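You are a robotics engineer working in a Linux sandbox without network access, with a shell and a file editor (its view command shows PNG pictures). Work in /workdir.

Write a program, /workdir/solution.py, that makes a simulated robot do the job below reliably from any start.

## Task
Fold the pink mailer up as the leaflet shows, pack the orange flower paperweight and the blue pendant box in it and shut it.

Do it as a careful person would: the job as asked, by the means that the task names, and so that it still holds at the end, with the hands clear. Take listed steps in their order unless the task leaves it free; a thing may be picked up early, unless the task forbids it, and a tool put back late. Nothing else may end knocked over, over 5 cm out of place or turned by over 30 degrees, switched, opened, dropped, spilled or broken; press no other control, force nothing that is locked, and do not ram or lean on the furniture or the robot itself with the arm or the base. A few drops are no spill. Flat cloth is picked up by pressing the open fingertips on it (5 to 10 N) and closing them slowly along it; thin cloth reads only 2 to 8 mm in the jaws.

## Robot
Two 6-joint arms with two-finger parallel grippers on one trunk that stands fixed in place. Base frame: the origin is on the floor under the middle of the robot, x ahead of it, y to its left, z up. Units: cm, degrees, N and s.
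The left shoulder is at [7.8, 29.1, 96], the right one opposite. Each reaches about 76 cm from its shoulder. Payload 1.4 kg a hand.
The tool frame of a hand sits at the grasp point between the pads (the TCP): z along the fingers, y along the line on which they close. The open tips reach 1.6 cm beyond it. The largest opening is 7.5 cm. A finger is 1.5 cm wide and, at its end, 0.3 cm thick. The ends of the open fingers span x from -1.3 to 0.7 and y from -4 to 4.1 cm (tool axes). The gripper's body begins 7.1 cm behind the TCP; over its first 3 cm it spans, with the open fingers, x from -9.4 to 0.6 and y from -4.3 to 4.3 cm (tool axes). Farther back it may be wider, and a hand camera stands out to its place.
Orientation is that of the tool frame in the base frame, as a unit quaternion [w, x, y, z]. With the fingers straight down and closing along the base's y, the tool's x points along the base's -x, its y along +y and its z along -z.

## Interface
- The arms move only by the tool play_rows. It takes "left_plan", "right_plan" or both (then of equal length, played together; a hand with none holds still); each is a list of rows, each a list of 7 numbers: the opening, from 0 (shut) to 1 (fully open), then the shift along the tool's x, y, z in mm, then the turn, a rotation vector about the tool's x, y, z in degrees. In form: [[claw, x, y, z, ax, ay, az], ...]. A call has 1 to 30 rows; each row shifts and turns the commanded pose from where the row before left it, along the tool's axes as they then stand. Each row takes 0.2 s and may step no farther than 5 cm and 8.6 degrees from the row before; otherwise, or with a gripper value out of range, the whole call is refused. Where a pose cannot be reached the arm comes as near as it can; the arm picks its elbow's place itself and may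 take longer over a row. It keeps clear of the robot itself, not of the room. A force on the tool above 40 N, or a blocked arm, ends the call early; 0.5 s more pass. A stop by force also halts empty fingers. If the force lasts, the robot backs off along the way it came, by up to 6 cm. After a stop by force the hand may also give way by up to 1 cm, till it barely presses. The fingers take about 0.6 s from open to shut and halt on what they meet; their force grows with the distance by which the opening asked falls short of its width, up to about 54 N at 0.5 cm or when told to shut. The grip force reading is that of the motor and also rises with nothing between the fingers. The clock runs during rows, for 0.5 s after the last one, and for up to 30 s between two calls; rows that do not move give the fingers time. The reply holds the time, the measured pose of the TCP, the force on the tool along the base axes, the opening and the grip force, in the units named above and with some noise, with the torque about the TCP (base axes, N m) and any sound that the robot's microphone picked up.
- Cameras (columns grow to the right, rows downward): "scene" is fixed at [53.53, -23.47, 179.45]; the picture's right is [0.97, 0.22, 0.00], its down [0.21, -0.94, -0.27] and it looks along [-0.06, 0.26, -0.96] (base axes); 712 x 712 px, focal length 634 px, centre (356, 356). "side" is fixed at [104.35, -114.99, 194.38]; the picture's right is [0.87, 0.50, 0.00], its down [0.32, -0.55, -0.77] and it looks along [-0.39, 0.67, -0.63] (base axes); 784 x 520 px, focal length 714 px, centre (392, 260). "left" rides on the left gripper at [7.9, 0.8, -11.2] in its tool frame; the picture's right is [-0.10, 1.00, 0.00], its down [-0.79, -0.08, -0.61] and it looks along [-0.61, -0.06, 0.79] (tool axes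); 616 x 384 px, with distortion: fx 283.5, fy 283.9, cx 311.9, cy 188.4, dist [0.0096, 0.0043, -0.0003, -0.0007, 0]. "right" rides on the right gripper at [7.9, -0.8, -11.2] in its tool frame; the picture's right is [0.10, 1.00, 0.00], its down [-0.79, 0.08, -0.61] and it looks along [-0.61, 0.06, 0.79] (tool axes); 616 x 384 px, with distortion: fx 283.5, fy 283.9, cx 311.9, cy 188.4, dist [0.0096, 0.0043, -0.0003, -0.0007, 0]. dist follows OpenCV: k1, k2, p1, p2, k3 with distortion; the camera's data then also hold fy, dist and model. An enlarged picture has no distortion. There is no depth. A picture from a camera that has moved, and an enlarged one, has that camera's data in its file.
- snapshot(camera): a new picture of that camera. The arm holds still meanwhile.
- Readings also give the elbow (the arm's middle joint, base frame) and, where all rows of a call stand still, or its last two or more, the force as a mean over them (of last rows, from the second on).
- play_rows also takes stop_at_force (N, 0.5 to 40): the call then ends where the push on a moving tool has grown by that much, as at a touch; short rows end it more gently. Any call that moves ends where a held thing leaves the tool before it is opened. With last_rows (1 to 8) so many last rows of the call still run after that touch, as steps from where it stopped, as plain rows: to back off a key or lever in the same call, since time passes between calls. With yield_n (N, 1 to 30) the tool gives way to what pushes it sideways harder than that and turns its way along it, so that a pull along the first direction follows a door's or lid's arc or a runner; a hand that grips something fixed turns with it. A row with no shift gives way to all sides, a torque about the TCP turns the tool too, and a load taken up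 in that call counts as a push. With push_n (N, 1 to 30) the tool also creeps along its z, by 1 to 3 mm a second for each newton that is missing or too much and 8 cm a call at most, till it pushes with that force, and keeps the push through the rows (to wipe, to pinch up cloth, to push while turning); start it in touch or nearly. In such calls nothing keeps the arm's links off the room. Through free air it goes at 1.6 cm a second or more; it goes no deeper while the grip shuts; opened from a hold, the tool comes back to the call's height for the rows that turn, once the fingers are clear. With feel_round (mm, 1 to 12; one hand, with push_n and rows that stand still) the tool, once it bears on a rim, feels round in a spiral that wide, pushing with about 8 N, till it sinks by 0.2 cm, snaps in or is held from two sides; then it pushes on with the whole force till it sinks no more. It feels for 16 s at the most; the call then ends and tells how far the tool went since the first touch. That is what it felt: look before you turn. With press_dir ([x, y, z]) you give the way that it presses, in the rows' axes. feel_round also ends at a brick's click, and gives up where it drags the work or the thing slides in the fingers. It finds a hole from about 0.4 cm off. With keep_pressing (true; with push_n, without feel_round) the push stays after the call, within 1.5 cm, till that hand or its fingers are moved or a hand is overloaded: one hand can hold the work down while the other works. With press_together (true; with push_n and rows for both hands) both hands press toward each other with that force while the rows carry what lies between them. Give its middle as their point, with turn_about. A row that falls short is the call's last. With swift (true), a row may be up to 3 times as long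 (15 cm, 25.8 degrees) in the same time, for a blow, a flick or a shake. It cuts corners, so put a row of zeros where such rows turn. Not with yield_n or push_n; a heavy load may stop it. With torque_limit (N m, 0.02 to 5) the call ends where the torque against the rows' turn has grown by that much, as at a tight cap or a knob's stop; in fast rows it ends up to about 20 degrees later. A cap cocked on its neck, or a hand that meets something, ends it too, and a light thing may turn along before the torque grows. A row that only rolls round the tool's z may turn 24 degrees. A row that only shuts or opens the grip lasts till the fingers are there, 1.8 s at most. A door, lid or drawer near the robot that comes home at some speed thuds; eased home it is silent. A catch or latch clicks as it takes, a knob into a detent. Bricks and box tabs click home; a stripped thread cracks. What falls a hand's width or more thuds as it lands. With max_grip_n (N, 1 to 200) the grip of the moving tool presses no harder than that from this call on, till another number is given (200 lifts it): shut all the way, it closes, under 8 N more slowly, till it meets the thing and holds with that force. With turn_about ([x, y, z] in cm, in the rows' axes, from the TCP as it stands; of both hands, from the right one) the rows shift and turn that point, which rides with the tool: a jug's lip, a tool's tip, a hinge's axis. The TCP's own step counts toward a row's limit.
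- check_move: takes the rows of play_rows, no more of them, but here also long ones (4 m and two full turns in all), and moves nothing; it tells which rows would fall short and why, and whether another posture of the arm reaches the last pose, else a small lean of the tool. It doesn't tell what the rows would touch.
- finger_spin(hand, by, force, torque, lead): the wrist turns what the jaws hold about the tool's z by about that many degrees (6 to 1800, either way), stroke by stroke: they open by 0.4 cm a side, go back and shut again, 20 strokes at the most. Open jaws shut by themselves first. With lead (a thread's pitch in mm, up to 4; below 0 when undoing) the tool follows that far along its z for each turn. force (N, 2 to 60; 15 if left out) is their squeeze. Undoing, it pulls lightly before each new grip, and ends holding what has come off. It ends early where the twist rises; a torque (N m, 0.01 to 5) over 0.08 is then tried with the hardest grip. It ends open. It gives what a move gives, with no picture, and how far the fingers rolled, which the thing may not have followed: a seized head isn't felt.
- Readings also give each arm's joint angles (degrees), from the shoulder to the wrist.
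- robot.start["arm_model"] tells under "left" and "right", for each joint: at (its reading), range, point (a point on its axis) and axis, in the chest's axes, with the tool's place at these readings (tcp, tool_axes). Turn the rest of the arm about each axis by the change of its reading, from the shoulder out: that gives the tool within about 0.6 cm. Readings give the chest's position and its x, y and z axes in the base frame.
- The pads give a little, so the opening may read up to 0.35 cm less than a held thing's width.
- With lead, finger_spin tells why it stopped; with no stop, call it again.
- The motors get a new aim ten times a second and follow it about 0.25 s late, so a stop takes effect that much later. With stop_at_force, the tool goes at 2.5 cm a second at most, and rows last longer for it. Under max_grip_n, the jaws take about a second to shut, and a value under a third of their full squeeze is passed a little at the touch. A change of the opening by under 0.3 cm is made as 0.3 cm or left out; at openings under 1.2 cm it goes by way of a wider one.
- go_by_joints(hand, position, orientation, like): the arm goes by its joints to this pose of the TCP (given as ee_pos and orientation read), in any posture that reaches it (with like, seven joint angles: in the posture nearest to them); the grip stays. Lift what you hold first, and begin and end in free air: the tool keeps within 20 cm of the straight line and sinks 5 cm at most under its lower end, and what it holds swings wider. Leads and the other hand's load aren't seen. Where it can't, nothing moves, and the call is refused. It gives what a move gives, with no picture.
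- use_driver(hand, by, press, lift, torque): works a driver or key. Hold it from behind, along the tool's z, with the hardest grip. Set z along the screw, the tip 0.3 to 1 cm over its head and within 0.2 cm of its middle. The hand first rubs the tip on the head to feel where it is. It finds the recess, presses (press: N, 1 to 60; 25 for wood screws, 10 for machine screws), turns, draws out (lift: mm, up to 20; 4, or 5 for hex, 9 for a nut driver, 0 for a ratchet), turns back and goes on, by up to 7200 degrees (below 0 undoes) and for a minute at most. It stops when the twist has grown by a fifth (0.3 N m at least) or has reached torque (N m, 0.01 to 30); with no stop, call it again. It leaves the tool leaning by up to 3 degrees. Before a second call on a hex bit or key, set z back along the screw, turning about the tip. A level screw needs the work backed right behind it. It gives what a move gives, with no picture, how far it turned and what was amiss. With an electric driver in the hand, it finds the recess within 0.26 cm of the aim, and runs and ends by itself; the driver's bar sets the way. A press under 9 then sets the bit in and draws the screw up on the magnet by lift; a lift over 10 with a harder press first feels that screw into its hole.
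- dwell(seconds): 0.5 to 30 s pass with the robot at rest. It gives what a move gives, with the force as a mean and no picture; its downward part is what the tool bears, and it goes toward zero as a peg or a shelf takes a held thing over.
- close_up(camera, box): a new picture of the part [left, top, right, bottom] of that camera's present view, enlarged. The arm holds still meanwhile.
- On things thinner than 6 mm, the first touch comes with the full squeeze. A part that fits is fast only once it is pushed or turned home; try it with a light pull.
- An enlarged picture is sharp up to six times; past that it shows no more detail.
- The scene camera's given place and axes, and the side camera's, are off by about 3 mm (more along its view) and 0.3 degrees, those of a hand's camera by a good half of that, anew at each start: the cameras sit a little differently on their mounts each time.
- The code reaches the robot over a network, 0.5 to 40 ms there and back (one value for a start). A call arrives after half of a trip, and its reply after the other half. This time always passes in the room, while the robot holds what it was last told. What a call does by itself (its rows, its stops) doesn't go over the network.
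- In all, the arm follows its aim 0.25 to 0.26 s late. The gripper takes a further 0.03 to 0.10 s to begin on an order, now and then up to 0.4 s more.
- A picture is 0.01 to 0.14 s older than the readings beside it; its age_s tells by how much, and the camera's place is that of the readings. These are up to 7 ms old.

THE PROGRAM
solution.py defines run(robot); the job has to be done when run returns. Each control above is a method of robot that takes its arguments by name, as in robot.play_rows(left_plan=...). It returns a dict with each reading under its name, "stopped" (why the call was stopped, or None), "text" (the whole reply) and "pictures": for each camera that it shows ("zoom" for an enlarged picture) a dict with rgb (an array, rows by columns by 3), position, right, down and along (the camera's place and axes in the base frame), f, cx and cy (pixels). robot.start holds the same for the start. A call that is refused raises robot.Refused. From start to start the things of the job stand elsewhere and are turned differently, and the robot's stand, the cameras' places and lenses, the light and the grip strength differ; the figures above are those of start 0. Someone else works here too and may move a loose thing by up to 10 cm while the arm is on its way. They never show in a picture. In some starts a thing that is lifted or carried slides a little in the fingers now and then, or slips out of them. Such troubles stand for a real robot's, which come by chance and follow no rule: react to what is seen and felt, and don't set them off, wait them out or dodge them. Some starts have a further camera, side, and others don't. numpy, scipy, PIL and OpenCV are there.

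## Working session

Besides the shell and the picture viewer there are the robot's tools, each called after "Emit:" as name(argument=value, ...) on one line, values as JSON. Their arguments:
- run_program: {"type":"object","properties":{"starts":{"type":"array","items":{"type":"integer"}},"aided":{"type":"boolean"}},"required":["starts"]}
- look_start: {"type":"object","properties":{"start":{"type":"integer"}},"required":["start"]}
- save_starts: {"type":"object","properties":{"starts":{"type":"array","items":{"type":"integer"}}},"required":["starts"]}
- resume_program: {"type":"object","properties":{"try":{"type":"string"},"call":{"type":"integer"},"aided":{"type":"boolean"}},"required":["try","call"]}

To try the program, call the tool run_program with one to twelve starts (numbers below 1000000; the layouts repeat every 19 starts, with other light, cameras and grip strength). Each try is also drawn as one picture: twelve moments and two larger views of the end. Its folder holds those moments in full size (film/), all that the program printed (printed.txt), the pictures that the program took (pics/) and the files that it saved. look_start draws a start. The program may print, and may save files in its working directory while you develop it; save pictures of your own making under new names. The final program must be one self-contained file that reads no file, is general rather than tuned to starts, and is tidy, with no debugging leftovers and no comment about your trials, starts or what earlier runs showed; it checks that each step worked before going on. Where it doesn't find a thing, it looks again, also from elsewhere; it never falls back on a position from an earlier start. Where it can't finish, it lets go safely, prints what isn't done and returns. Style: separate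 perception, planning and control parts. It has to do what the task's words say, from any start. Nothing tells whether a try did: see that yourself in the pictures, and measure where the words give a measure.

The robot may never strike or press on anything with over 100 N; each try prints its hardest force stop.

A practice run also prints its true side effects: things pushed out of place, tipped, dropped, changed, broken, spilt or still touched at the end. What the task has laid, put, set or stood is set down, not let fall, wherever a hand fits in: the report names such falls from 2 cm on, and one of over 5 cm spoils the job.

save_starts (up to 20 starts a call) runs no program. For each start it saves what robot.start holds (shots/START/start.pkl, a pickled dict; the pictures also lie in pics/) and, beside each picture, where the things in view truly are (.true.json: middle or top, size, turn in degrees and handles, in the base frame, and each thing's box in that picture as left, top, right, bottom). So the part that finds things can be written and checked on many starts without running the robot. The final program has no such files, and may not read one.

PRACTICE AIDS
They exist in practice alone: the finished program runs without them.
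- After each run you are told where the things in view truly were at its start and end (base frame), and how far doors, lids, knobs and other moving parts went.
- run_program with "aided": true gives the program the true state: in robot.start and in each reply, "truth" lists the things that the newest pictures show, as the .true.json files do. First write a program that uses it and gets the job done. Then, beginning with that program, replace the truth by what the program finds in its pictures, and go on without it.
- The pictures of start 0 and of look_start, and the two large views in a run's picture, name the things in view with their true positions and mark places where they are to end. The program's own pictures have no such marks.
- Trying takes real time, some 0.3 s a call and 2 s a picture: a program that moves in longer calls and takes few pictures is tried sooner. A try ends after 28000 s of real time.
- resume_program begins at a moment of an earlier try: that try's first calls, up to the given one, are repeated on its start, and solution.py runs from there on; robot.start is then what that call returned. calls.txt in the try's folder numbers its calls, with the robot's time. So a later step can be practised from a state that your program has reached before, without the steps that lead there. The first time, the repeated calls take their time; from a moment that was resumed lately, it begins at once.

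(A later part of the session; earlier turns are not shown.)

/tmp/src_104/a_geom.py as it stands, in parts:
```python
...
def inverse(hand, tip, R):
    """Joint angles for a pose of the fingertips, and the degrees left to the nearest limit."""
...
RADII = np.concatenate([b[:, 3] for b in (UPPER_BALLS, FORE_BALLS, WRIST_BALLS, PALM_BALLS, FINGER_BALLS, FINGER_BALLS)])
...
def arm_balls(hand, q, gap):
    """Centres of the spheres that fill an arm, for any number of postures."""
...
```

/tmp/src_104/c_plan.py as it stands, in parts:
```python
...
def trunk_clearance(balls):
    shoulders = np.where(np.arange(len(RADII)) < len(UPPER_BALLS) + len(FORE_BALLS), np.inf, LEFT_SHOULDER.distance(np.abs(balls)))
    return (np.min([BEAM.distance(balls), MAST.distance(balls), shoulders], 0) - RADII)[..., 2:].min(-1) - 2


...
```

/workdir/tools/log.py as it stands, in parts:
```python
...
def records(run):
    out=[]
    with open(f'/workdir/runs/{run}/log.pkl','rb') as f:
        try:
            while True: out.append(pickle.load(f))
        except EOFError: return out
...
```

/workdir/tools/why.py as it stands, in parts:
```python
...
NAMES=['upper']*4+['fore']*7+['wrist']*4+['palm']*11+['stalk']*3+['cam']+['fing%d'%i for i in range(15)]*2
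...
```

```bash
cd /workdir && cat src/d_ctrl.py; cat tools/log.py; cat tools/lib.py; cat b4.sh
```

```text
# ============================================================================ control


class Arm:
    """Turns aims into rows, making up for the joints' offsets, friction and give."""

    def __init__(self, hand, reading):
        self.hand, self.misreading = hand, Misreading(hand)
        self.rub = np.zeros(6)  # where each joint is in its dead band, from -1 to 1
        self.adrift = True  # whether its command is known only roughly
        self.read(reading)
        self.restart(self.gap)

    def read(self, reading):
        R = Rotation.from_quat(np.roll(reading[self.hand + "_orientation"], -1)).as_matrix()
        self.read_pose = reading[self.hand + "_ee_pos"] + R @ TIP, R
        self.read_joints = inverse(self.hand, *self.read_pose)[0]
        self.gap = reading[self.hand + "_finger_gap"]
        self.grip = reading[self.hand + "_gripper_force"]
        self.force = np.array(reading[self.hand + "_ft_force"])

    def restart(self, gap):
        """The command has become the measured pose."""
        self.command, self.aim = self.read_pose, Pose(*self.pose, gap)

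    def learn(self, misreading):
        aim = self.misreading.reading(self.aim.tip, self.aim.R)
        self.misreading, self.aim = misreading, Pose(*misreading.true_pose(aim), self.aim.gap)

    @property
    def joints(self):
        return self.read_joints - JOINT_PLAY * self.rub

    @property
    def pose(self):
        return self.misreading.true_pose(self.joints)

    @property
    def tip(self):
        return self.pose[0]

    @property
    def aim_joints(self):
        return inverse(self.hand, self.aim.tip, self.aim.R)[0]

    @property
    def at_rest(self):
        return np.abs(self.aim_joints - REST).max() < 1

    def balls(self):
        return arm_balls(self.hand, self.aim_joints, self.aim.gap)

    def rows_to_joints(self, q, gap):
        tip, R = forward(self.hand, q)
        rows = []
        while True:
            now, axes = self.command
            shift = axes.T @ ((tip - R @ TIP) - (now - axes @ TIP))
            twist = rot_log(axes.T @ R)
            share = 1 / max(np.linalg.norm(shift) / 4.95, np.linalg.norm(twist) / 8.5, 1)
            turned = axes @ rot_exp(twist * share)
            self.command = now - axes @ TIP + axes @ shift * share + turned @ TIP, turned
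            rows.append([float(x) for x in (np.clip(gap / FULL_GAP, 0, 1), *shift * share * 10, *twist * share)])
            if share == 1:
                return rows

    def take_back(self, rows):
        """Rows that were made ready haven't been played."""
        tip, R = self.command
        centre = tip - R @ TIP
        for row in rows[::-1]:
            R = R @ rot_exp(row[4:]).T
            centre = centre - R @ row[1:4] / 10
        self.command, self.aim = (centre + R @ TIP, R), Pose(*self.pose, self.aim.gap)

    def deflection(self, pose):
        """The joints' readings at a pose, and by how much its load bends the joints."""
        q = self.misreading.reading(pose.tip, pose.R)
        return q, give(self.hand, q, pose.load)

    def sent_balls(self, pose):
        """The arm's spheres in the posture that it is sent to for a pose."""
        return arm_balls(self.hand, sum(self.deflection(pose)), pose.gap)

    def compliance(self):
        """The fingertips' give, in cm for a newton."""
        J = np.degrees(jacobian(self.hand, self.aim_joints)[:3])
        return J @ (J / JOINT_STIFFNESS).T / 100

    def rows_to(self, pose):
        (q, bend), (q_before, bend_before) = self.deflection(pose), self.deflection(self.aim)
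        self.rub = np.clip(self.rub + (q - q_before + 0.3 * (bend - bend_before)) / 0.12, -1, 1)
        self.aim = pose
        return self.rows_to_joints(q + (JOINT_FRICTION + JOINT_PLAY) * self.rub + bend, pose.gap)

    def rows_along(self, poses, step=3.0, swing=6.0):
        rows = []
        for pose in poses:
            a = self.aim
            twist = rot_log(a.R.T @ pose.R)
            count = max(np.linalg.norm(pose.tip - a.tip) / step, np.linalg.norm(twist) / swing, np.linalg.norm((pose.load - a.load)[:3]) / 4, 1)
            for t in np.linspace(0, 1, int(np.ceil(count - 1e-6)) + 1)[1:]:
                rows += self.rows_to(a.toward(pose, t))
        return rows

    def rows_through(self, postures, gap):
        rows = []
        for q in postures:
            start = self.aim_joints
            tips, R = forward(self.hand, np.linspace(start, q, 9))
            travel = np.linalg.norm(np.diff(tips, axis=0), axis=1).max() / 4.2
            swing = np.linalg.norm(rot_log(transpose(R[:-1]) @ R[1:]), axis=1).max() / 7.6
            for between in np.linspace(start, q, int(8 * max(travel, swing)) + 2)[1:]:
                rows += self.rows_to(Pose(*forward(self.hand, between), gap))
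        return rows

    def rows_to_trim(self):
        """A nudge that takes each joint the last bit through its friction."""
        error = self.misreading.reading(self.aim.tip, self.aim.R) - self.joints
        command, way = inverse(self.hand, *self.command)[0], np.sign(error)
        held = np.maximum((command - self.read_joints) * way, 0.7 * JOINT_FRICTION)
        off = np.abs(error) > [0.08, 0.1, 0.1, 0.2, 0.2, 0.5]
        self.rub = np.where(off, way, self.rub)
        return self.rows_to_joints(np.where(off, self.read_joints + error + way * held, command), self.aim.gap)


class Body:
    """Both arms, and the calls that move them."""

    def __init__(self, robot):
        self.robot, self.heard = robot, ""
        self.arms = {hand: Arm(hand, robot.start) for hand in SIDE}

    def note(self, reading):
        self.heard += "".join(line for line in reading["text"].splitlines() if line.startswith("heard"))
        for arm in self.arms.values():
            if arm.hand + "_ee_pos" in reading:
                arm.read(reading)
        return reading

    def play(self, plans, **options):
        """Plays rows; tells whether they ran to their end, or were stopped because something left the jaws."""
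        count = max(map(len, plans.values()))
        plans = {hand: rows + [[rows[-1][0], 0, 0, 0, 0, 0, 0]] * (count - len(rows)) for hand, rows in plans.items()}
        for first in range(0, count, 30):
            try:
                reply = self.note(self.robot.play_rows(**{hand + "_plan": rows[first:first + 30] for hand, rows in plans.items()}, **options))
            except self.robot.Refused as refusal:
                for hand, rows in plans.items():
                    self.arms[hand].take_back(rows[first:])
                raise Stuck(str(refusal))
            if reply["stopped"]:
                for arm in self.arms.values():
                    arm.restart(arm.aim.gap)
                    arm.adrift = True
                if "left the tool" in reply["text"]:
                    return False
                raise Stuck("an arm was stopped by what it met")
            if short := dict(re.findall(r"(left|right) hand out of reach\D*(\d+)", reply["text"])):
                for hand, rows in plans.items():
                    self.arms[hand].take_back(rows[first + min(map(int, short.values())) - (hand in short):])
                    self.arms[hand].adrift |= hand in short
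                raise Stuck("an arm fell short")
        return True

    def send_afresh(self, hand):
        """Sends an arm in free air to its aim outright, when it isn't known just where rows have left its command."""
        arm = self.arms[hand]
        tip, R = forward(hand, arm.misreading.reading(arm.aim.tip, arm.aim.R))
        self.note(self.robot.go_by_joints(hand=hand, position=list(tip - R @ TIP), orientation=list(np.roll(Rotation.from_matrix(R).as_quat(), 1))))
        arm.command, arm.adrift = (tip, R), False

    def move(self, hand, poses, step=3.0, swing=6.0, **options):
        return self.play({hand: self.arms[hand].rows_along(poses, step, swing)}, **options)

    def set_jaws(self, hand, gap, force=200):
        """Opens or shuts the jaws with the arm still, and waits till they are there or hold something."""
        arm = self.arms[hand]
        arm.aim = arm.aim.but(gap=gap)
        for _ in range(3):
            self.play({hand: [[gap / FULL_GAP, 0, 0, 0, 0, 0, 0]] * 3}, max_grip_n=force)
            if abs(arm.gap - gap) < 0.2 or arm.grip > min(force / 2, 20):
                return

    def trim(self, hand, tolerance=0.12, tries=2):
        arm = self.arms[hand]
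        for _ in range(tries):
            if np.linalg.norm(arm.tip - arm.aim.tip) > tolerance:
                self.play({hand: arm.rows_to_trim()})

    def move_both(self, routes, step):
        """Leads both hands through their poses, in step with each other."""
        plans = {hand: [] for hand in routes}
        for poses in zip(*routes.values()):
            legs = {hand: (self.arms[hand].aim, pose) for hand, pose in zip(routes, poses)}
            count = max(max(np.linalg.norm(b.tip - a.tip) / step, np.linalg.norm(rot_log(a.R.T @ b.R)) / 5, np.linalg.norm(b.load - a.load) / 3) for a, b in legs.values())
            for share in np.linspace(0, 1, int(count) + 2)[1:]:
                for hand, (a, b) in legs.items():
                    plans[hand] += self.arms[hand].rows_to(a.toward(b, share))
        return self.play(plans)

    def travel(self, scene, hand, pose, cargo=None):
        """Takes a hand through free air to a pose; the jaws change their opening where there is most room for that."""
        arm = self.arms[hand]
        goal = inverse(hand, pose.tip, pose.R)[0]
        gap = arm.aim.gap if np.abs(goal - REST).max() < 1 else pose.gap
        width = arm.gap if cargo is not None else gap if arm.at_rest else max(gap, arm.gap)
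        way = plan_transit(scene, hand, arm.aim_joints, goal, width, self.arms[OTHER[hand]].balls(), cargo)
        if not self.play({hand: arm.rows_through(way, gap) + arm.rows_to(pose) + arm.rows_to(pose)}):
            raise Stuck(f"something left the {hand} hand on its way")

    def wait(self, seconds):
        self.note(self.robot.dwell(seconds=seconds))
"""log.py RUN a b [hand]: the calls a..b of a run"""
import sys,pickle,numpy as np
def records(run):
    out=[]
    with open(f'/workdir/runs/{run}/log.pkl','rb') as f:
        try:
            while True: out.append(pickle.load(f))
        except EOFError: return out
F=lambda v,d=1:','.join(f'{x:.{d}f}' for x in v)
def show(run,a,b,hands=None):
    S=lambda k:''.join(w[0].upper() for w in k.split())
    for r in records(run):
        if not a<=r['n']<=b: continue
        p=r['place']; c,s=np.cos(np.radians(p[2])),np.sin(np.radians(p[2])); A=np.array([[c,-s,0],[s,c,0],[0,0,1]]); o=np.r_[p[:2],74]
        line=f"{r['n']} {'>'.join(r['chain'][-2:])}"
        if 'travel' not in r['chain']:
            for h,x in r['arms'].items():
                if (h+'_plan' in r['kw'] and not hands) or (hands and h[0] in hands):
                    line+=f" |{h[0].upper()} {F((x['tip']-o)@A)} lag {F((x['aim']-x['tip'])@A)} ld {F(x['load'][:3]@A,0)} f {F(-x['force']@A,0)} g {x['gap']:.2f}/{x['grip']:.0f}"
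        if r['true']: line+=' || '+F(np.r_[(np.r_[r['true'][0][:2],74]-o)@A,0][:2])+f",{r['true'][0][2]-p[2]:.0f} t{r['true'][2] or 0:.0f} "+' '.join(f'{S(k)}={v:.0f}' for k,v in r['true'][1].items() if abs(v-last.get(k,0))>1.5 and not last.update({k:v}))
        print(line,*[t[:90] for t in r['text'] if not t.startswith('head pan')])
last={}
if __name__=='__main__': show(sys.argv[1],int(sys.argv[2]),int(sys.argv[3]),*sys.argv[4:])
"""from lib import * : library without the experiment"""
import sys,types,json,pickle,glob,os,time,re
mod=types.ModuleType('sol'); sys.modules['sol']=mod; G=mod.__dict__
for f in 'a_geom b_model b_sight b_things b_eyes c_plan e_steps e_move e_order d_ctrl f_skills g_job dev2'.split():
    p=f'/workdir/src/{f}.py'
    if os.path.exists(p): exec(compile(open(p).read(),p,'exec'),G)
globals().update({k:v for k,v in G.items() if not k.startswith('__')})
def pic(path):
    d=json.load(open(path[:-4]+'.json')); d['rgb']=cv2.imread(path)[...,::-1].copy(); return d
def draw(path,view,m,size=712):
    im=cv2.imread(path); k=size/im.shape[1]; im=cv2.resize(im,None,fx=k,fy=k); e=Edges(m,view,.3)
    for p,w in zip(view.project(rim_points(m,e.which)[0]),e.matches): cv2.circle(im,tuple(np.int32(np.round(p*k*4))),4,(0,255,0) if w>.5 else (255,0,0),-1,cv2.LINE_AA,2)
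    return im
def sheet(ims,cols,out='/workdir/pics/m.png'):
    H=max(i.shape[0] for i in ims);W=max(i.shape[1] for i in ims); o=np.zeros((H*((len(ims)-1)//cols+1),W*cols,3),np.uint8)
    for k,i in enumerate(ims): o[k//cols*H:,k%cols*W:][:i.shape[0],:i.shape[1]]=i
    cv2.imwrite(out,o)
def marked(run,name):
    n,T,_=pickle.loads(zlib.decompress(open(f'/workdir/runs/{run}/mark_{name}.pkl','rb').read())); m=T['pink mailer']
    return Mailer(m['centre'],m['yaw'],{k:t['now'] for k,t in T.items() if 'now' in t})
G['DevJob']=Job
def load(run,call):
    n,T,d=pickle.loads(zlib.decompress(open(f'/workdir/runs/{run}/mark_{call}.pkl','rb').read())); return G['_load'](d,None)
def marks(run): return sorted(int(re.findall(r'mark_(\d+)',f)[0]) for f in glob.glob(f'/workdir/runs/{run}/mark_*'))
#!/bin/bash
# b4.sh 'python lines' [run call]...   dev build of the whole job
cd /workdir
lines="$1"; shift
( cat src/{a_geom,b_model,b_sight,b_things,b_eyes,c_plan,e_steps,e_move,e_order,d_ctrl,f_skills,g_job}.py
if [ "$lines" != final ]; then cat src/dev2.py src/dev4.py; echo "$lines"; echo "STATE=None; STATES=[]"
while [ -n "$1" ]; do echo "STATES.append('$(base64 -w0 runs/$1/mark_$2.pkl)')"; grep "MARK $2 " runs/$1/printed.txt >&2; shift; shift; done; fi ) > solution.py
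python3 -c "import ast;ast.parse(open('solution.py').read())"; python3 -m pyflakes solution.py 2>/dev/null | head
```

```bash
cd /workdir && grep -n "leant" runs/104_start*/printed.txt runs/104_start*/calls.txt runs/103*/printed.txt runs/102*/printed.txt | cut -c1-260 | head -30; ls runs/104_start89; python3 tools/brief.py 104_start98 600 | tail -30
```

```text
runs/104_start89/printed.txt:191:TEXT 763 ['the left forearm leant on something, up to 7 N']
runs/104_start93/printed.txt:124:TEXT 469 ['the right forearm leant on something, up to 7 N']
runs/104_start93/printed.txt:125:TEXT 470 ['the right forearm leant on something, up to 7 N']
runs/104_start93/printed.txt:126:TEXT 471 ['the right forearm leant on something, up to 7 N']
runs/104_start93/printed.txt:127:TEXT 472 ['the right forearm leant on something, up to 4 N']
runs/104_start93/printed.txt:191:TEXT 727 ['the left forearm leant on something, up to 5 N']
runs/104_start97/printed.txt:187:TEXT 732 ['the left forearm leant on something, up to 6 N']
calls.txt
film
film.png
log.pkl
mark_113.pkl
mark_123.pkl
mark_152.pkl
mark_192.pkl
mark_206.pkl
mark_220.pkl
mark_255.pkl
mark_270.pkl
mark_285.pkl
mark_320.pkl
mark_334.pkl
mark_369.pkl
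mark_400.pkl
mark_431.pkl
mark_444.pkl
mark_518.pkl
mark_58.pkl
mark_581.pkl
mark_603.pkl
mark_625.pkl
mark_654.pkl
mark_677.pkl
mark_690.pkl
mark_714.pkl
mark_73.pkl
mark_738.pkl
mark_751.pkl
mark_774.pkl
mark_790.pkl
mark_806.pkl
mark_840.pkl
mark_88.pkl
mark_98.pkl
pics
printed.txt
solution.py
left lid wing @590 [l3] => 41.0,13.7,-86 LLW=92 ERR [0.0, 0.0, -0.1] RWT+8 LIW+14 #615
bend the right lid wing @615 [r13] => 40.6,13.3,-87 RLW=62 ERR [0.05, -0.03, -0.09] RWT+8 LIW+14 #638
right lid wing @638 [r16] => 40.8,13.2,-89 RLW=91 LWT=83 LIW=96 ERR [0.01, 0.05, 0.45] RWT+8 LIW+17 #663
bend the tuck flap @663 mv [ 44 0 -80] (shift5.4) => 43.2,0.0,-80  ERR [-0.02, 0.03, -0.12] RWT+8 LIW+18 #676
mv [ 44 12 -80] (shift3.2) => 44.0,12.1,-80  ERR [-0.04, -0.03, -0.04] RWT+8 LIW+18 #689
[r77] => 44.1,12.0,-81 TF=44 ERR [-0.02, 0.06, 0.46] RWT+8 LIW+18 #713
tuck flap @713 [l3] => 47.1,12.2,-81 L=15 TF=69 ERR [-0.02, 0.05, 0.75] RWT+8 LIW+18 #731
tip the lid @731 [l7] => 49.1,12.4,-78 L=38 TF=78 ERR [-0.09, 0.01, -0.1] RWT+8 LIW+18 #744
shut the lid @744 [l0] => 49.9,12.8,-73 L=53 TF=59 ERR [-0.53, -0.1, 0.37] TF+13 RWT+9 LIW+18 LLW-27 #776
tip the lid @776 mv [ 53.93 -0.03 -83.96] (shift205.0) mv [ 53.93 -0.03 -83.96] (shift205.0) [l75] => 55.2,13.9,-71 TF=74 ERR [-0.13, -0.0, 0.3] RWT+9 LIW+18 #792
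shut the lid @792 [l1] => 55.4,14.4,-69 TF=57 ERR [-0.14, -0.01, 0.27] RWT+9 LIW+18 #820
tip the lid @820 mv [ 53.93 -0.03 -83.96] (shift204.8) mv [ 53.93 -0.03 -83.96] (shift204.8) [l70] => 61.0,16.0,-68 TF=72 ERR [-0.06, 0.06, 0.05] RWT+9 LIW+18 #836
tip the lid @836 mv [ 44 12 -80] (shift222.2) mv [ 44 12 -80] (shift222.2) !!the arms can't get at it => 61.0,16.0,-68  ERR [-0.07, 0.06, 0.02] RWT+9 LIW+18 #839
shut the lid @839 mv [ 44 12 -80] (shift221.9) mv [ 44 12 -80] (shift221.9) [l107] => 60.8,16.5,-66 TF=57 ERR [-0.06, 0.01, 0.11] RWT+9 LIW+18 #868
tip the lid @868 mv [ 44 12 -80] (shift222.7) mv [ 44 12 -80] (shift222.7) !!the arms can't get at it => 60.8,16.5,-66  ERR [-0.06, 0.01, 0.11] RWT+9 LIW+18 #871
tip the lid @871 mv [ 44 12 -80] (shift222.0) mv [ 44 12 -80] (shift222.0) !!the arms can't get at it => 60.8,16.5,-66  ERR [-0.06, 0.01, 0.09] RWT+9 LIW+18 #874
 !!STUCK failed to tip the lid
```

```bash
cd /workdir && python3 tools/log.py 104_start98 690 745 | cut -c1-250; for s in 88 89 91 92 93 94 95 96 97 99; do echo "== $s"; python3 tools/brief.py 104_start$s 600 | grep -E "tuck flap|tip the|shut the|^\[|^mv" | cut -c1-140; done
```

```text
690 approach>travel
692 enter>trim |L -8.4,0.7,7.2 lag -0.0,0.3,0.5 ld 0,0,0 f 2,1,3 g 3.90/0
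693 take_hold>enter |L -8.5,0.7,2.7 lag 0.1,0.3,0.5 ld 0,0,0 f -1,0,-4 g 3.90/0
694 enter>trim |L -8.5,0.8,2.9 lag 0.1,0.2,0.3 ld 0,0,0 f -3,-2,3 g 3.90/0
695 pinch>set_jaws |L -8.4,1.0,3.0 lag -0.1,0.0,0.2 ld 0,0,0 f -2,-2,-1 g 0.90/32
696 turn_flap>take_hold |L -8.2,0.8,2.8 lag -0.2,0.2,0.4 ld 0,0,-8 f 0,-0,-10 g 0.90/31
697 turn_flap>travel
698 enter>trim |R 8.6,4.9,18.6 lag 0.3,0.1,-0.1 ld 0,0,0 f -1,7,-0 g 3.49/0
699 turn_flap>enter |R 4.6,4.8,18.3 lag -0.1,0.2,-0.6 ld 0,0,0 f -1,5,-2 g 3.49/0
700 enter>trim |R 4.6,4.9,17.2 lag -0.1,0.1,0.6 ld 0,0,0 f -2,11,-0 g 3.49/0
701 pinch>set_jaws |R 4.6,5.1,17.4 lag -0.1,-0.1,0.3 ld 0,0,0 f -2,9,-2 g 0.23/31
702 turn_pinched>work |L -8.3,0.7,2.8 lag -0.2,0.3,0.4 ld 0,0,-8 f -0,-0,-11 g 0.90/31 |R 4.6,2.4,15.3 lag -0.1,0.4,0.1 ld 0,0,0 f -3,5,-4 g 0.23/31
703 turn_pinched>wait
704 turn_pinched>work |L -8.3,0.8,2.8 lag -0.1,0.2,0.4 ld 0,0,-8 f 0,1,-10 g 0.90/31 |R 4.6,3.0,16.5 lag -0.1,0.1,0.3 ld 0,0,0 f 1,2,-1 g 0.23/31
705 turn_pinched>let_go |R 4.6,2.9,16.5 lag -0.1,0.2,0.3 ld 0,0,0 f 0,1,4 g 3.53/0
706 turn_pinched>let_go |R 9.2,2.5,17.1 lag -0.3,0.1,0.1 ld 0,0,0 f 3,-5,4 g 3.53/0
707 turn_flap>let_go |L -8.3,1.2,3.2 lag -0.2,-0.2,0.0 ld 0,0,0 f 1,1,4 g 3.40/0
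708 turn_flap>let_go |L -8.0,1.5,8.3 lag -0.5,-0.5,-0.6 ld 0,0,0 f 2,0,3 g 3.40/0
709 rest>travel
710 rest>travel
714 approach>travel
716 squeeze_flap>trim |L 0.7,7.3,20.4 lag -0.7,-0.1,-0.0 ld 0,0,0 f -4,-6,-3 g 5.50/0
717 squeeze_flap>trim |L -0.1,7.3,20.2 lag 0.1,-0.1,0.1 ld 0,0,0 f -4,-8,-4 g 5.50/0
718 squeeze_flap>work |L 0.0,1.9,11.7 lag -0.0,1.7,-0.2 ld -0,-0,-3 f -2,-4,-5 g 3.46/2
719 steer>work |L 0.0,1.9,11.7 lag -0.0,1.8,-0.2 ld -0,-0,-3 f -1,-4,-6 g 3.46/2
720 steer>work |L 0.3,3.1,11.7 lag -0.3,0.6,-0.3 ld 0,2,-4 f -1,2,-6 g 3.45/1
721 steer>work |L 0.3,3.8,11.7 lag -0.3,-0.1,-0.3 ld 0,2,-5 f -1,1,-5 g 3.46/1
722 squeeze_flap>work |L 0.5,3.6,11.8 lag -0.5,0.0,-0.3 ld -0,-0,-2 f -0,-3,-1 g 3.46/2
723 squeeze_flap>wait
724 squeeze_flap>work |L 0.3,3.1,17.0 lag -0.3,0.0,0.4 ld 0,0,0 f -0,1,5 g 6.48/0
725 rest>travel
732 approach>travel
734 squeeze_flap>trim |L 0.3,1.3,19.8 lag -0.3,0.0,0.2 ld 0,0,0 f -1,0,3 g 5.48/0
735 squeeze_flap>trim |L 0.0,1.5,19.8 lag -0.0,-0.1,0.2 ld 0,0,0 f -4,-5,-1 g 5.48/0
736 squeeze_flap>work |L 0.1,1.5,11.0 lag -0.1,0.4,-0.2 ld 0,1,-3 f 0,1,-6 g 3.63/1
737 steer>work |L 0.1,1.5,11.0 lag -0.1,0.3,-0.2 ld 0,1,-3 f 0,0,-6 g 3.62/0
738 squeeze_flap>work |L 0.0,-1.3,6.7 lag -0.0,0.2,-0.1 ld 0,0,-3 f -0,0,-8 g 3.41/0
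739 squeeze_flap>wait
740 squeeze_flap>work |L 0.3,-4.2,13.2 lag -0.3,-0.1,0.1 ld 0,0,0 f -5,-4,-0 g 6.54/0
741 rest>travel
745 approach>travel
== 88
[r8] => 39.7,12.6,-81  ERR [-0.19, -0.0, -0.1] LWT+10 #601
[r13] => 39.7,12.6,-81  ERR [-0.19, -0.01, -0.11] LWT+10 #623
bend the tuck flap @720 [r26] => 39.7,12.6,-82 RLW=86 TF=46 ERR [-0.17, 0.01, -0.02] LWT+10 #743
tuck flap @743 [l1] => 39.6,12.1,-82 TF=81 ERR [-0.11, 0.04, 0.05] LWT+10 #759
tip the lid @759 [l8] <769 ['stopped in row 28 (left hand): the held thing left the tool; the commanded pose is now the measured one'> => 39
shut the lid @778 [l0] => 39.5,11.9,-87 L=91 TF=88 ERR [-0.18, 0.09, -0.31] RLW-18 LFE+22 LWT+10 LLW-26 #805
== 89
[l8] => 43.4,22.1,-80  ERR [-0.68, 0.0, -0.14] RWT+8 LWT+10 LIW+8 #603
[l29] => 43.7,22.3,-82  ERR [-0.67, 0.02, 0.05] RWT+8 LWT+9 #625
[r10] => 39.2,11.9,-81 RLW=63 ERR [-0.77, 0.01, 0.24] RWT+8 #714
bend the tuck flap @738 mv [ 44 12 -80] (shift1.6) => 44.6,11.6,-80  ERR [-0.72, 0.02, -0.07] RWT+8 LFE-8 #751
[r16] <763 ['the left forearm leant on something, up to 7 N']> => 45.0,11.6,-80 TF=48 ERR [-0.72, -0.01, 0.42] RWT+8 LFE-8 #774
tuck flap @774 [l2] => 45.0,11.1,-80 TF=81 ERR [-0.72, -0.03, -0.26] RWT+8 LFE-8 #790
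tip the lid @790 [l11] => 44.9,10.4,-80 L=30 LLW=88 ERR [-0.78, 0.04, -0.55] RFE-10 RWT+8 #806
shut the lid @806 [l0] <830 ['stopped in row 5 (left hand): the force on the tool passed its limit at 40 N (the readings are from afte> !!an
== 91
[l7] => 43.0,13.7,-83  ERR [-0.34, 0.18, 0.06] LWT+10 #606
[r8] => 42.9,13.4,-82  ERR [-0.36, 0.15, 0.01] LWT+10 #627
bend the tuck flap @722 [r21] => 42.4,13.3,-83 TF=45 ERR [-0.38, 0.21, -0.09] LWT+9 #745
tuck flap @745 [l2] => 42.5,13.1,-83 TF=81 ERR [-0.38, 0.22, 0.3] LWT+9 #760
tip the lid @760 [l8] <772 ['stopped in row 1 (left hand): the held thing left the tool; the commanded pose is now the measured one']> => 42
shut the lid @779 [l0] => 43.0,12.6,-84 L=91 TF=89 ERR [-0.35, 0.2, 0.05] TF-8 RWT+8 RLW-17 LWT+9 LLW-18 #803
== 92
[r8] => 42.7,13.1,-83  ERR [-0.66, 0.21, 0.26] RWT+15 #610
[r33] => 42.7,13.1,-83  ERR [-0.66, 0.21, 0.28] RWT+15 #635
[l18] => 42.5,13.2,-84  ERR [-0.64, 0.26, 0.73] RWT+16 #659
bend the tuck flap @758 [r23] => 42.4,13.2,-86 TF=44 ERR [-0.59, 0.26, 0.24] RWT+17 LWT+8 #781
tuck flap @781 [l2] => 41.4,13.0,-84 TF=63 ERR [-0.6, 0.24, 0.26] RWT+17 LWT+8 #797
tuck flap @797 [l1] <802 ['stopped in row 22 (left hand): the held thing left the tool; the commanded pose is now the measured one'> => 40.1
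tip the lid @816 [l7] => 39.5,12.2,-84 TF=82 L=29 ERR [-0.56, 0.26, -0.2] RWT+17 LWT+8 #832
shut the lid @832 [l0] => 40.0,12.3,-85 L=80 TF=98 ERR [-0.56, 0.26, 0.06] TF+19 RWT+17 LFE+27 LWT+8 LLW-42 #859
shut the lid @859 [l0] => 41.1,12.5,-85 L=91 TF=88 ERR [-0.55, 0.27, 0.18] RWT+18 LFE+11 LWT+8 LLW-27 #877
== 93
[r12] => 43.4,8.1,-83  ERR [-0.09, 0.12, 0.34] LIW+8 #608
bend the tuck flap @703 mv [ 44 12 -80] (shift2.4) => 44.1,11.8,-80  ERR [-0.12, 0.08, -0.34] LIW+8 #715
[r31] <727 ['the left forearm leant on something, up to 5 N']> => 43.9,11.8,-80 TF=52 ERR [-0.08, 0.06, 0.02] LIW+8 #738
tuck flap @738 [l2] => 43.9,11.4,-80 TF=81 ERR [-0.13, 0.1, 0.24] LIW+8 #753
tip the lid @753 [l9] <763 ['stopped in row 3 (left hand): the held thing left the tool; the commanded pose is now the measured one']> => 43
shut the lid @773 [l0] => 43.6,10.9,-80 L=91 TF=88 ERR [-0.2, 0.03, 0.59] RLW-19 LFE+27 LIW+8 LLW-28 #802
== 94
[l10] => 42.0,21.0,-81  ERR [0.53, 0.1, -0.42] RWT+8 LWT+9 #621
mv [ 43 14 -82] (shift2.4) => 42.6,13.8,-83  ERR [0.47, 0.06, 0.03] LWT+10 #637
[r44] => 42.6,13.8,-83  ERR [0.47, 0.05, -0.01] RWT+8 LWT+9 #656
bend the tuck flap @747 [r19] => 42.3,13.5,-84 LWT=85 LIW=94 TF=49 ERR [0.53, 0.02, 0.11] RWT+8 #769
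tuck flap @769 [l1] => 42.1,13.0,-84 TF=81 ERR [0.48, 0.1, -0.38] RWT+8 #785
tip the lid @785 [l8] <795 ['stopped in row 28 (left hand): the held thing left the tool; the commanded pose is now the measured one'> <796 
shut the lid @806 [l0] <818 ['stopped in row 2 (left hand): the held thing left the tool; the commanded pose is now the measured one']> => 4
shut the lid @839 [l0] => 41.7,12.8,-83 L=91 TF=88 ERR [0.55, 0.04, -0.38] RWT+8 RLW-19 LLW-23 #864
== 95
[r44] => 42.3,13.4,-82  ERR [0.08, 0.25, 0.06] RFE+27 RWT-40 #617
bend the tuck flap @714 [r24] => 41.6,13.6,-83 TF=43 ERR [0.05, 0.29, 0.07] RFE+27 RWT-39 #738
tuck flap @738 [l2] => 42.0,13.3,-83 TF=81 ERR [0.06, 0.29, 0.31] RFE+27 RWT-38 #753
tip the lid @753 [l8] <765 ['stopped in row 1 (left hand): the held thing left the tool; the commanded pose is now the measured one']> => 42
shut the lid @773 [l0] => 42.9,12.5,-84 L=92 TF=88 ERR [0.05, 0.34, 0.38] RFE+31 RWT-37 RLW-20 LLW-24 #798
== 96
bend the tuck flap @664 [r22] => 42.8,13.5,-84 TF=44 #687
tuck flap @687 [l2] => 43.0,13.3,-83 TF=81 #702
tip the lid @702 [l7] => 42.6,12.6,-83 L=30 #718
shut the lid @718 [l0] => 43.2,12.9,-84 L=90 TF=89 ERR [-0.62, 0.17, 0.03] RLW-16 LIW+8 LLW-26 #743
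== 97
[l13] => 42.9,19.7,-82  ERR [-0.06, 0.22, -0.47] RWT+9 LWT+10 #606
[r16] => 39.9,5.2,-81 RLW=63 LLW=80 ERR [-0.12, 0.25, -0.31] RWT+9 LWT+11 #688
bend the tuck flap @709 mv [ 44 12 -80] (shift3.9) => 44.0,11.6,-80  ERR [-0.06, 0.26, -0.17] RWT+9 LWT+10 #722
[r21] <732 ['the left forearm leant on something, up to 6 N']> => 44.1,11.5,-80 TF=50 ERR [-0.07, 0.24, -0.26] RWT+9 LWT+10 #743
tuck flap @743 [l2] => 44.2,11.5,-80 TF=81 ERR [-0.14, 0.25, -0.2] RWT+9 LWT+10 #756
tip the lid @756 [l8] <761 ['stopped in row 22 (left hand): the held thing left the tool; the commanded pose is now the measured one'> <769 
shut the lid @777 [l0] => 44.4,11.0,-80 L=91 TF=88 ERR [-0.13, 0.22, -0.18] RFE+22 RWT+10 RLW-19 LWT+10 LLW-23 #805
== 99
[l20] <618 ['heard: click']> => 42.2,13.9,-82 LIW=99 LOW=90 LWT=80 ERR [0.79, -0.22, -0.29] LWT+10 #629
[r8] => 42.0,13.5,-80  ERR [0.82, -0.21, -0.75] LWT+9 #651
mv [ 43 20 -82] (shift2.6) => 41.8,20.0,-82  ERR [0.88, -0.23, -0.21] LWT+9 #665
[l20] => 42.2,20.0,-84  ERR [0.87, -0.17, -0.68] RWT+8 LWT+8 #685
[r18] => 37.2,9.3,-80 RLW=63 ERR [0.78, -0.13, -0.05] RWT+8 LWT+8 #768
bend the tuck flap @793 mv [ 44 12 -80] (shift4.8) => 43.2,12.1,-80  ERR [0.79, -0.24, -0.05] RWT+8 LWT+8 #806
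mv [ 38 27 -80] (shift5.4) => 40.2,19.3,-80  ERR [0.87, -0.15, -0.69] RWT+8 #819
[r14] => 37.4,27.2,-80 TF=50 ERR [0.96, -0.22, -0.18] RWT+8 #854
tuck flap @854 [l0] => 37.4,27.1,-79 TF=81 ERR [0.87, -0.19, -0.5] RWT+8 #870
tip the lid @870 [l10] <881 ['stopped in row 1 (left hand): the held thing left the tool; the commanded pose is now the measured one']> => 3
shut the lid @889 [l0] => 38.7,27.5,-78 L=91 TF=88 ERR [0.91, -0.16, -0.24] RWT+8 RLW-22 #915
```

```bash
cd /workdir && cat src/a_geom.py; cat tools/why.py
```

```text
import copy
import re
from collections import Counter
from contextlib import suppress
from itertools import product

import cv2
import numpy as np
from scipy.optimize import least_squares
from scipy.spatial import ConvexHull
from scipy.spatial.transform import Rotation

# ============================================================================ geometry

X, Y, Z = np.eye(3)


def unit(v):
    v = np.asarray(v, float)
    return v / np.maximum(np.linalg.norm(v, axis=-1, keepdims=True), 1e-9)


def sin(deg):
    return np.sin(np.radians(deg))


def cos(deg):
    return np.cos(np.radians(deg))


def wrap(deg, period=360):
    return (deg + period / 2) % period - period / 2


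def turn(axis, deg):
    """Rotation matrices about a unit axis; the angle may be an array."""
    k = np.cross(np.eye(3), axis)
    deg = np.asarray(deg, float)[..., None, None]
    return np.eye(3) + sin(deg) * k + (1 - cos(deg)) * (k @ k)


def rot_exp(vec):
    return Rotation.from_rotvec(np.radians(vec)).as_matrix()


def rot_log(R):
    return np.degrees(Rotation.from_matrix(R).as_rotvec())


def apply(R, v):
    return (R @ np.asarray(v, float)[..., None])[..., 0]


def transpose(R):
    return np.swapaxes(R, -1, -2)


# ============================================================================ the arms

SIDE = {"left": 1, "right": -1}
OTHER = {"left": "right", "right": "left"}
JOINT_RANGE = np.array([[-148, 173], [-88, 118], [2, 175], [-88, 88], [2, 178], [-118, 118.0]])
JOINT_FRICTION = np.array([0.3, 1.05, 0.9, 0.7, 0.65, 0.6])  # dead band, degrees
JOINT_PLAY = np.array([0.13, 0.07, 0.03, 0.04, 0.11, 0.07])  # by which a joint trails its motor, degrees
JOINT_STIFFNESS = np.array([80, 80, 80, 10, 10, 10.0])  # N m per radian
UPPER_ARM, FOREARM, WRIST = np.array([0, 0, 26.4]), np.array([-6, 0, 24.5]), 7.4
TIP = np.array([-0.1, 0, 1.6])  # the middle between the fingertips, from the TCP
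HAND = np.array([4.4, 0, 16.63]) + TIP  # the same point, from the wrist
FULL_GAP = 7.5
FINGERS_DOWN = np.diag([-1.0, 1, -1])


def link_frames(hand, q):
    """(origin, axes) of the upper arm, the forearm, the wrist link and the fingertips."""
    side = SIDE[hand]
    q = np.moveaxis(np.asarray(q, float), -1, 0)
    swing = turn(Z, -side * q[0])
    upper, fore, wrist = (swing @ turn(Y, a) for a in np.cumsum(q[1:4], axis=0))
    tool = wrist @ turn(X, -side * (q[4] - 90)) @ turn(Z, -side * q[5])
    shoulder = np.array([6, 30 * side, 96]) + 2 * swing[..., 0]
    elbow = shoulder + upper @ UPPER_ARM
    knuckle = elbow + fore @ FOREARM
    centre = knuckle + WRIST * wrist[..., 2]
    return (shoulder, upper), (elbow, fore), (centre, wrist), (centre + tool @ HAND, tool)


def forward(hand, q):
    return link_frames(hand, q)[3]


def to_limits(q):
    return np.minimum(q - JOINT_RANGE[:, 0], JOINT_RANGE[:, 1] - q).min(-1)


def inverse(hand, tip, R):
    """Joint angles for a pose of the fingertips, and the degrees left to the nearest limit."""
    side = SIDE[hand]
    w = np.moveaxis(tip - R @ HAND - [6, 30 * side, 96], -1, 0)
    azimuth = np.degrees(np.arctan2(w[1], w[0]))
    M = turn(Z, -azimuth) @ R
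    pitch = np.degrees(np.arctan2(M[..., 0, 2], M[..., 2, 2])) % 360
    yaw = np.degrees(np.arcsin(np.clip(-M[..., 1, 2], -1, 1)))
    M = turn(X, -yaw) @ turn(Y, -pitch) @ M
    roll = np.degrees(np.arctan2(M[..., 1, 0], M[..., 0, 0]))
    out, up = np.hypot(w[0], w[1]) - 2 - WRIST * sin(pitch), w[2] - WRIST * cos(pitch)
    a, b = np.linalg.norm(UPPER_ARM), np.linalg.norm(FOREARM)
    stretch = (out**2 + up**2 - a * a - b * b) / (2 * a * b)
    bend = np.degrees(np.arccos(np.clip(stretch, -1, 1)))
    lift = np.degrees(np.arctan2(out, up) - np.arctan2(b * sin(bend), a + b * cos(bend)))
    elbow = bend + np.degrees(np.arctan2(-FOREARM[0], FOREARM[2]))
    q = np.stack([-side * azimuth, lift, elbow, pitch - lift - elbow, 90 - side * yaw, -side * roll], -1)
    return q, np.minimum(to_limits(q), np.where(stretch < 1, 0.4 * bend - 4, 100 * (1 - stretch) - 4))


def jacobian(hand, q):
    """Shift (cm) and turn (degrees) of the fingertips for a degree of each joint."""
    side = SIDE[hand]
    (shoulder, upper), (elbow, fore), (centre, wrist), (tip, tool) = link_frames(hand, q)
    across = upper[..., 1]
    points = np.stack([shoulder - 2 * np.cross(across, Z), shoulder, elbow, elbow + fore @ FOREARM, centre, centre], -2)
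    axes = np.stack([0 * across - side * Z, across, across, across, -side * wrist[..., 0], -side * tool[..., 2]], -2)
    return transpose(np.concatenate([np.radians(np.cross(axes, tip[..., None, :] - points)), axes], -1))


def give(hand, q, load):
    """The degrees by which the joints give way when the fingertips exert a push (N, N cm)."""
    return np.degrees(apply(transpose(jacobian(hand, q)), load * np.repeat([np.degrees(1), 1], 3)) / 100 / JOINT_STIFFNESS)


class Misreading:
    """How an arm truly stands beside what its motors read: joints have offsets, links sag, and the trunk leans."""

    CHEST, LEAN = np.array([6, 0, 96]), turn(Y, -1)

    def __init__(self, hand, offset=np.zeros(6), shift=np.zeros(3)):
        self.hand, self.offset, self.shift = hand, offset, shift

    def sag(self, q):
        centre = forward(self.hand, q)[1] @ [-3, 0, -12]
        return 0.94 * give(self.hand, q, np.concatenate([0 * centre - Z, np.cross(centre, -Z)], -1)) + [0, 0.7, -0.1, 0, 0, 0]

    def true_pose(self, q):
        tip, R = forward(self.hand, q + self.offset + self.sag(q))
        return self.CHEST + self.shift + self.LEAN @ (tip - self.CHEST), self.LEAN @ R

    def reading(self, tip, R):
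        q = inverse(self.hand, self.CHEST + (tip - self.shift - self.CHEST) @ self.LEAN, self.LEAN.T @ R)[0] - self.offset
        return q - self.sag(q)


def beads(a, b, n):
    return np.linspace(np.array(a, float), np.array(b, float), n)


# Spheres (x, y, z, radius) that fill each link, in its frame.
UPPER_BALLS = beads((0, 0, 8, 4), (0, 0, 26.4, 4.2), 4)
FORE_BALLS = np.r_[beads((-5.5, 0, 3, 3.8), (-6, 0, 20, 3.4), 5), [(-6, -1.2, 24.5, 3.6), (-6, 1.2, 24.5, 3.6)]]
WRIST_BALLS = np.array([(-4, 0, -4.5, 3.3), (-4.5, 0, 0, 3.6), (-7.3, 0, 0, 3.6), (0, 0, 0, 3.5)])
PALM_BALLS = np.array(
    [(-4.3, 0, -12.5, 3.2), (-4.3, 0, -15.5, 3.2)]
    + [(x, y, -9.4, 1.6) for x in (-8, -4.3, -0.5) for y in (-3.5, 0, 3.5)]
    + [(1, 0, -13.7, 1), (3.4, 0, -13.7, 1), (5.8, 0, -13.7, 1), (8.8, 0, -13.7, 2.4)]
)
FINGER_BALLS = np.array(
    [(0, 0.2, -0.4, 0.35), (0.3, 0.25, -1.3, 0.35), (-0.7, 0.25, -1.3, 0.35), (0.2, 0.35, -2.5, 0.45),
     (-1.6, 0.35, -2.5, 0.45), (0.1, 0.55, -4, 0.6), (-1.3, 0.55, -4, 0.6), (-2.6, 0.5, -4, 0.55),
     (-0.2, 0.9, -5.7, 0.9), (-2.2, 0.9, -5.7, 0.9), (-4.2, 0.7, -5.9, 0.8), (-0.5, 1.2, -7.5, 1.2),
     (-3.2, 1.2, -7.5, 1.2), (-5.8, 0.9, -7.6, 0.9), (-8.4, 0.8, -8.2, 0.9)]
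)
RADII = np.concatenate([b[:, 3] for b in (UPPER_BALLS, FORE_BALLS, WRIST_BALLS, PALM_BALLS, FINGER_BALLS, FINGER_BALLS)])
FROM_TIP = np.r_[np.full(len(RADII) - 2 * len(FINGER_BALLS), 12.0), -FINGER_BALLS[:, 2], -FINGER_BALLS[:, 2]]


def arm_balls(hand, q, gap):
    """Centres of the spheres that fill an arm, for any number of postures."""
    upper, fore, wrist, tool = link_frames(hand, q)
    finger = FINGER_BALLS[:, :3] + np.asarray(gap, float)[..., None, None] / 2 * Y
    parts = ((upper, UPPER_BALLS), (fore, FORE_BALLS), (wrist, WRIST_BALLS), (tool, PALM_BALLS),
             (tool, finger), (tool, finger * [1, -1, 1]))
    return np.concatenate([p[..., None, :] + balls[..., :3] @ transpose(R) for (p, R), balls in parts], -2)


class Block:
    """A box-shaped obstacle, given by its corners in a frame."""

    def __init__(self, low, high, origin=(0, 0, 0), axes=np.eye(3)):
        low, high = np.array(low, float), np.array(high, float)
        self.axes, self.half = axes, (high - low) / 2
        self.centre = origin + axes @ (low + high) / 2

    def distance(self, points):
        d = np.abs((points - self.centre) @ self.axes) - self.half
        return np.linalg.norm(np.maximum(d, 0), axis=-1) + np.minimum(d.max(-1), 0)

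    def room_beside(self, points):
        """Like distance; but for points within, how far they would have to go sideways to get out."""
        d = np.abs((points - self.centre) @ self.axes) - self.half
        return np.where(d.max(-1) < 0.2, d[..., :2].max(-1), self.distance(points))


BEAM = Block((-7.5, -43, 79.8), (16.4, 43, 85.8))
MAST = Block((-7, -5, 85), (3, 5, 160))
LEFT_SHOULDER = Block((1, 25.5, 85), (11.5, 34.5, 101))
"""explains plan costs: from why import *"""
from dry import *
NAMES=['upper']*4+['fore']*7+['wrist']*4+['palm']*11+['stalk']*3+['cam']+['fing%d'%i for i in range(15)]*2
_best=Course.best; LAST={}
def best(self,other=None,start=None):
    r=_best(self,other,start); LAST[id(r[1][0])]=(self,other,r); return r
Course.best=best
_init=Course.__init__
def init(self,scene,*a,**k): _init(self,scene,*a,**k); self.scene=scene
Course.__init__=init
def explain(course,other,r,least=4):
    sc,hand=course.scene,course.hand
    for k,(s,p,b) in enumerate(zip(course.stations,r[1],r[2])):
        q,spare=inverse(hand,p.tip,p.R); sent=sc.misreadings[hand].reading(p.tip,p.R); sent=sent+give(hand,sent,s.strain); near=np.minimum(.12*FROM_TIP,1)
        R={'reach/j%d'%(1+np.minimum(q-JOINT_RANGE[:,0],JOINT_RANGE[:,1]-q).argmin()):(spare-7)/5,'sentj%d'%(1+np.minimum(sent-JOINT_RANGE[:,0],JOINT_RANGE[:,1]-sent).argmin()):(to_limits(sent)-3)/2,'trunk':trunk_clearance(b[0]),'senttrunk':trunk_clearance(b[1])+.5}
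        for n,blk in sc.things.items():
            g=blk.distance(b[0])-RADII-near; g=np.where(FROM_TIP<8,9,g) if n in s.touching else g; R[n+':'+NAMES[g.argmin()]]=g.min()
        for n,d in {'table':b[0][:,2]-TABLE,**(s.mailer or sc.mailer).distances(b[0])}.items():
            d=np.where(FROM_TIP<7,9,d) if n in s.touching else d; g=np.where(FROM_TIP<(2 if s.touching else 0),9,(d-RADII)/np.maximum(near,.3)-.6); R[n+':'+NAMES[g.argmin()]]=g.min()
        if other is not None and not s.alone: R['arms']=arm_clearance(b,other).min()
        like=float(s.liking(p.R[None])[0]); worst=sorted(R.items(),key=lambda x:x[1])[:2]
        if like+sum(tightness(v) for _,v in worst)>least: print(f'    {hand[0]}{k} like {like:.0f}',*[f'{n}={v:.1f}' for n,v in worst if v<1.5])
def why(p,least=4):
    print('  cost',round(p.cost),p.hand)
    for poses in (p.poses,p.hold_poses):
        if poses: c=LAST[id(poses[0])]; print('   ',c[0].hand,round(c[2][0])); explain(*c,least)
def bare(place,folds): return Scene(Mailer(place[:2],place[2],folds),{},Block((-200,-200,-99),(200,200,199)))
F0={FRONT:90,'left front ear':-30,'right front ear':-30,'left back ear':15}
F1={**F0,BACK:42,'left back ear':27,'left inner wall':20,'right inner wall':20}
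EARS={f'{s} {e} ear':90 for s in SIDE for e in('front','back')}
F2={**F1,**EARS}
F3={**F2,BACK:90,**dict(zip(side_flap('right'),ROLLED))}
F4={**F3,**dict(zip(side_flap('left'),ROLLED))}
```

```bash
cd /workdir && cat > tools/near.py <<'EOF'
from why import *
from log import records
def closest(r):
    B={h:arm_balls(h,inverse(h,x['tip'],x['R'])[0],x['gap']) for h,x in r['arms'].items()}
    d=np.linalg.norm(B['left'][:,None]-B['right'],axis=-1)-RADII[:,None]-RADII
    i,j=np.unravel_index(d.argmin(),d.shape)
    fore=d[4:11]; a,b=np.unravel_index(fore.argmin(),fore.shape)
    fore2=d[:,4:11]; a2,b2=np.unravel_index(fore2.argmin(),fore2.shape)
    return d.min(),f'L{NAMES[i]}{i}-R{NAMES[j]}{j}',fore.min(),f'Lfore{a+4}-R{NAMES[b]}{b}',fore2.min(),f'L{NAMES[a2]}{a2}-Rfore{b2+4}',B
EOF
./py 200 <<'EOF'
from near import *
for run,calls in (('104_start89',range(760,768)),('104_start93',list(range(466,475))+list(range(724,731))),('104_start97',range(729,736))):
    for r in records(run):
        if r['n'] in calls:
            c=closest(r)
            print(run[-2:],r['n'],r['chain'][-2:],*[round(x,1) if not isinstance(x,str) else x for x in c[:6]],'trunk',[round(float(trunk_clearance(b)),1) for b in c[6].values()],[t[:30] for t in r['text'] if 'leant' in t])
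EOF
```

```text
89 760 ['turn_flap', 'enter'] 3.1 Lwrist13-Rfing030 12.4 Lfore9-Rfing434 16.6 Lwrist13-Rfore10 trunk [14.6, 17.9] []
89 761 ['enter', 'trim'] 3.2 Lwrist13-Rfing030 12.6 Lfore9-Rfing434 16.5 Lwrist13-Rfore10 trunk [14.6, 17.9] []
89 762 ['pinch', 'set_jaws'] 4.0 Lwrist13-Rfing030 12.8 Lfore9-Rpalm19 16.4 Lwrist13-Rfore10 trunk [14.6, 17.9] []
89 763 ['turn_pinched', 'work'] 3.9 Lpalm19-Rfing030 13.7 Lfore9-Rpalm17 17.5 Lpalm17-Rfore10 trunk [14.7, 14.5] ['the left forearm leant on some']
89 764 ['turn_pinched', 'wait'] 3.9 Lpalm19-Rfing030 13.8 Lfore9-Rpalm17 17.5 Lpalm17-Rfore10 trunk [14.7, 14.5] []
89 765 ['turn_pinched', 'work'] 3.8 Lwrist13-Rfing045 11.7 Lfore9-Rfing1459 18.4 Lwrist13-Rfore10 trunk [14.7, 18.6] []
89 766 ['turn_pinched', 'let_go'] 3.3 Lwrist13-Rfing045 11.4 Lfore9-Rfing1459 18.4 Lwrist13-Rfore10 trunk [14.7, 18.6] []
89 767 ['turn_pinched', 'let_go'] 6.8 Lwrist13-Rfing045 15.4 Lfore9-Rfing1459 21.9 Lwrist13-Rfore10 trunk [14.7, 19.2] []
93 466 ['steer', 'work'] 2.4 Lwrist13-Rwrist13 9.6 Lfore9-Rwrist13 10.1 Lwrist13-Rfore10 trunk [6.5, 6.9] []
93 467 ['steer', 'work'] 2.4 Lwrist13-Rwrist13 9.6 Lfore9-Rwrist13 10.0 Lwrist13-Rfore10 trunk [6.4, 6.9] []
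93 468 ['steer', 'work'] 2.3 Lwrist13-Rwrist13 9.6 Lfore9-Rwrist13 10.0 Lwrist13-Rfore10 trunk [6.3, 6.9] []
93 469 ['roll_in', 'work'] -1.0 Lwrist13-Rwrist13 7.2 Lfore9-Rwrist13 6.7 Lwrist13-Rfore10 trunk [6.6, 6.9] ['the right forearm leant on som']
93 470 ['roll_in', 'work'] -1.0 Lwrist13-Rwrist13 7.3 Lfore9-Rwrist13 6.7 Lwrist13-Rfore10 trunk [6.6, 7.0] ['the right forearm leant on som']
93 471 ['roll_in', 'work'] 3.4 Lwrist13-Rwrist13 10.3 Lfore9-Rwrist13 11.1 Lwrist13-Rfore10 trunk [6.6, 7.0] ['the right forearm leant on som']
93 472 ['roll_in', 'work'] -1.0 Lwrist13-Rwrist13 7.5 Lfore9-Rwrist13 6.4 Lwrist13-Rfore10 trunk [6.6, 7.2] ['the right forearm leant on som']
93 473 ['roll_in', 'work'] 3.4 Lwrist13-Rwrist13 10.4 Lfore9-Rwrist13 10.9 Lwrist13-Rfore10 trunk [6.5, 7.3] []
93 474 ['roll_in', 'work'] -0.7 Lwrist13-Rwrist13 7.9 Lfore9-Rwrist12 6.5 Lwrist13-Rfore10 trunk [6.6, 7.6] []
93 724 ['turn_flap', 'enter'] 1.2 Lwrist13-Rfing434 10.3 Lfore9-Rpalm19 13.6 Lwrist13-Rfore10 trunk [14.9, 18.1] []
93 725 ['enter', 'trim'] 1.0 Lwrist13-Rfing434 10.2 Lfore9-Rpalm19 13.6 Lwrist13-Rfore10 trunk [14.9, 18.1] []
93 726 ['pinch', 'set_jaws'] 1.7 Lwrist13-Rfing434 10.1 Lfore9-Rpalm19 13.6 Lwrist13-Rfore10 trunk [14.9, 18.1] []
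93 727 ['turn_pinched', 'work'] 2.0 Lpalm19-Rfing434 11.7 Lfore9-Rpalm17 14.7 Lpalm17-Rfore10 trunk [14.9, 14.2] ['the left forearm leant on some']
93 728 ['turn_pinched', 'wait'] 2.0 Lpalm19-Rfing434 11.7 Lfore9-Rpalm17 14.7 Lpalm17-Rfore10 trunk [14.9, 14.2] []
93 729 ['turn_pinched', 'work'] 1.6 Lwrist13-Rfing449 9.3 Lfore9-Rpalm17 15.9 Lwrist13-Rfore10 trunk [14.9, 18.3] []
93 730 ['turn_pinched', 'let_go'] 1.0 Lwrist13-Rfing449 8.9 Lfore9-Rfing1459 15.8 Lwrist13-Rfore10 trunk [14.9, 18.4] []
97 729 ['enter', 'trim'] 6.2 Lwrist13-Rfing030 14.8 Lfore9-Rfing030 20.4 Lwrist13-Rfore10 trunk [14.4, 18.7] []
97 730 ['turn_flap', 'enter'] 3.1 Lwrist13-Rfing030 12.4 Lfore9-Rfing434 16.4 Lwrist13-Rfore10 trunk [14.4, 18.2] []
97 731 ['pinch', 'set_jaws'] 3.7 Lwrist13-Rfing030 12.5 Lfore9-Rpalm19 16.4 Lwrist13-Rfore10 trunk [14.4, 18.2] []
97 732 ['turn_pinched', 'work'] 3.8 Lpalm19-Rfing030 14.0 Lfore9-Rpalm17 17.4 Lpalm17-Rfore10 trunk [14.4, 14.0] ['the left forearm leant on some']
97 733 ['turn_pinched', 'wait'] 3.8 Lpalm19-Rfing030 14.1 Lfore9-Rpalm17 17.3 Lpalm17-Rfore10 trunk [14.4, 14.0] []
97 734 ['turn_pinched', 'work'] 3.9 Lwrist13-Rfing045 11.9 Lfore9-Rfing1459 18.5 Lwrist13-Rfore10 trunk [14.4, 17.9] []
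97 735 ['turn_pinched', 'let_go'] 3.5 Lpalm19-Rfing030 11.6 Lfore9-Rfing1459 18.5 Lwrist13-Rfore10 trunk [14.4, 18.0] []
```

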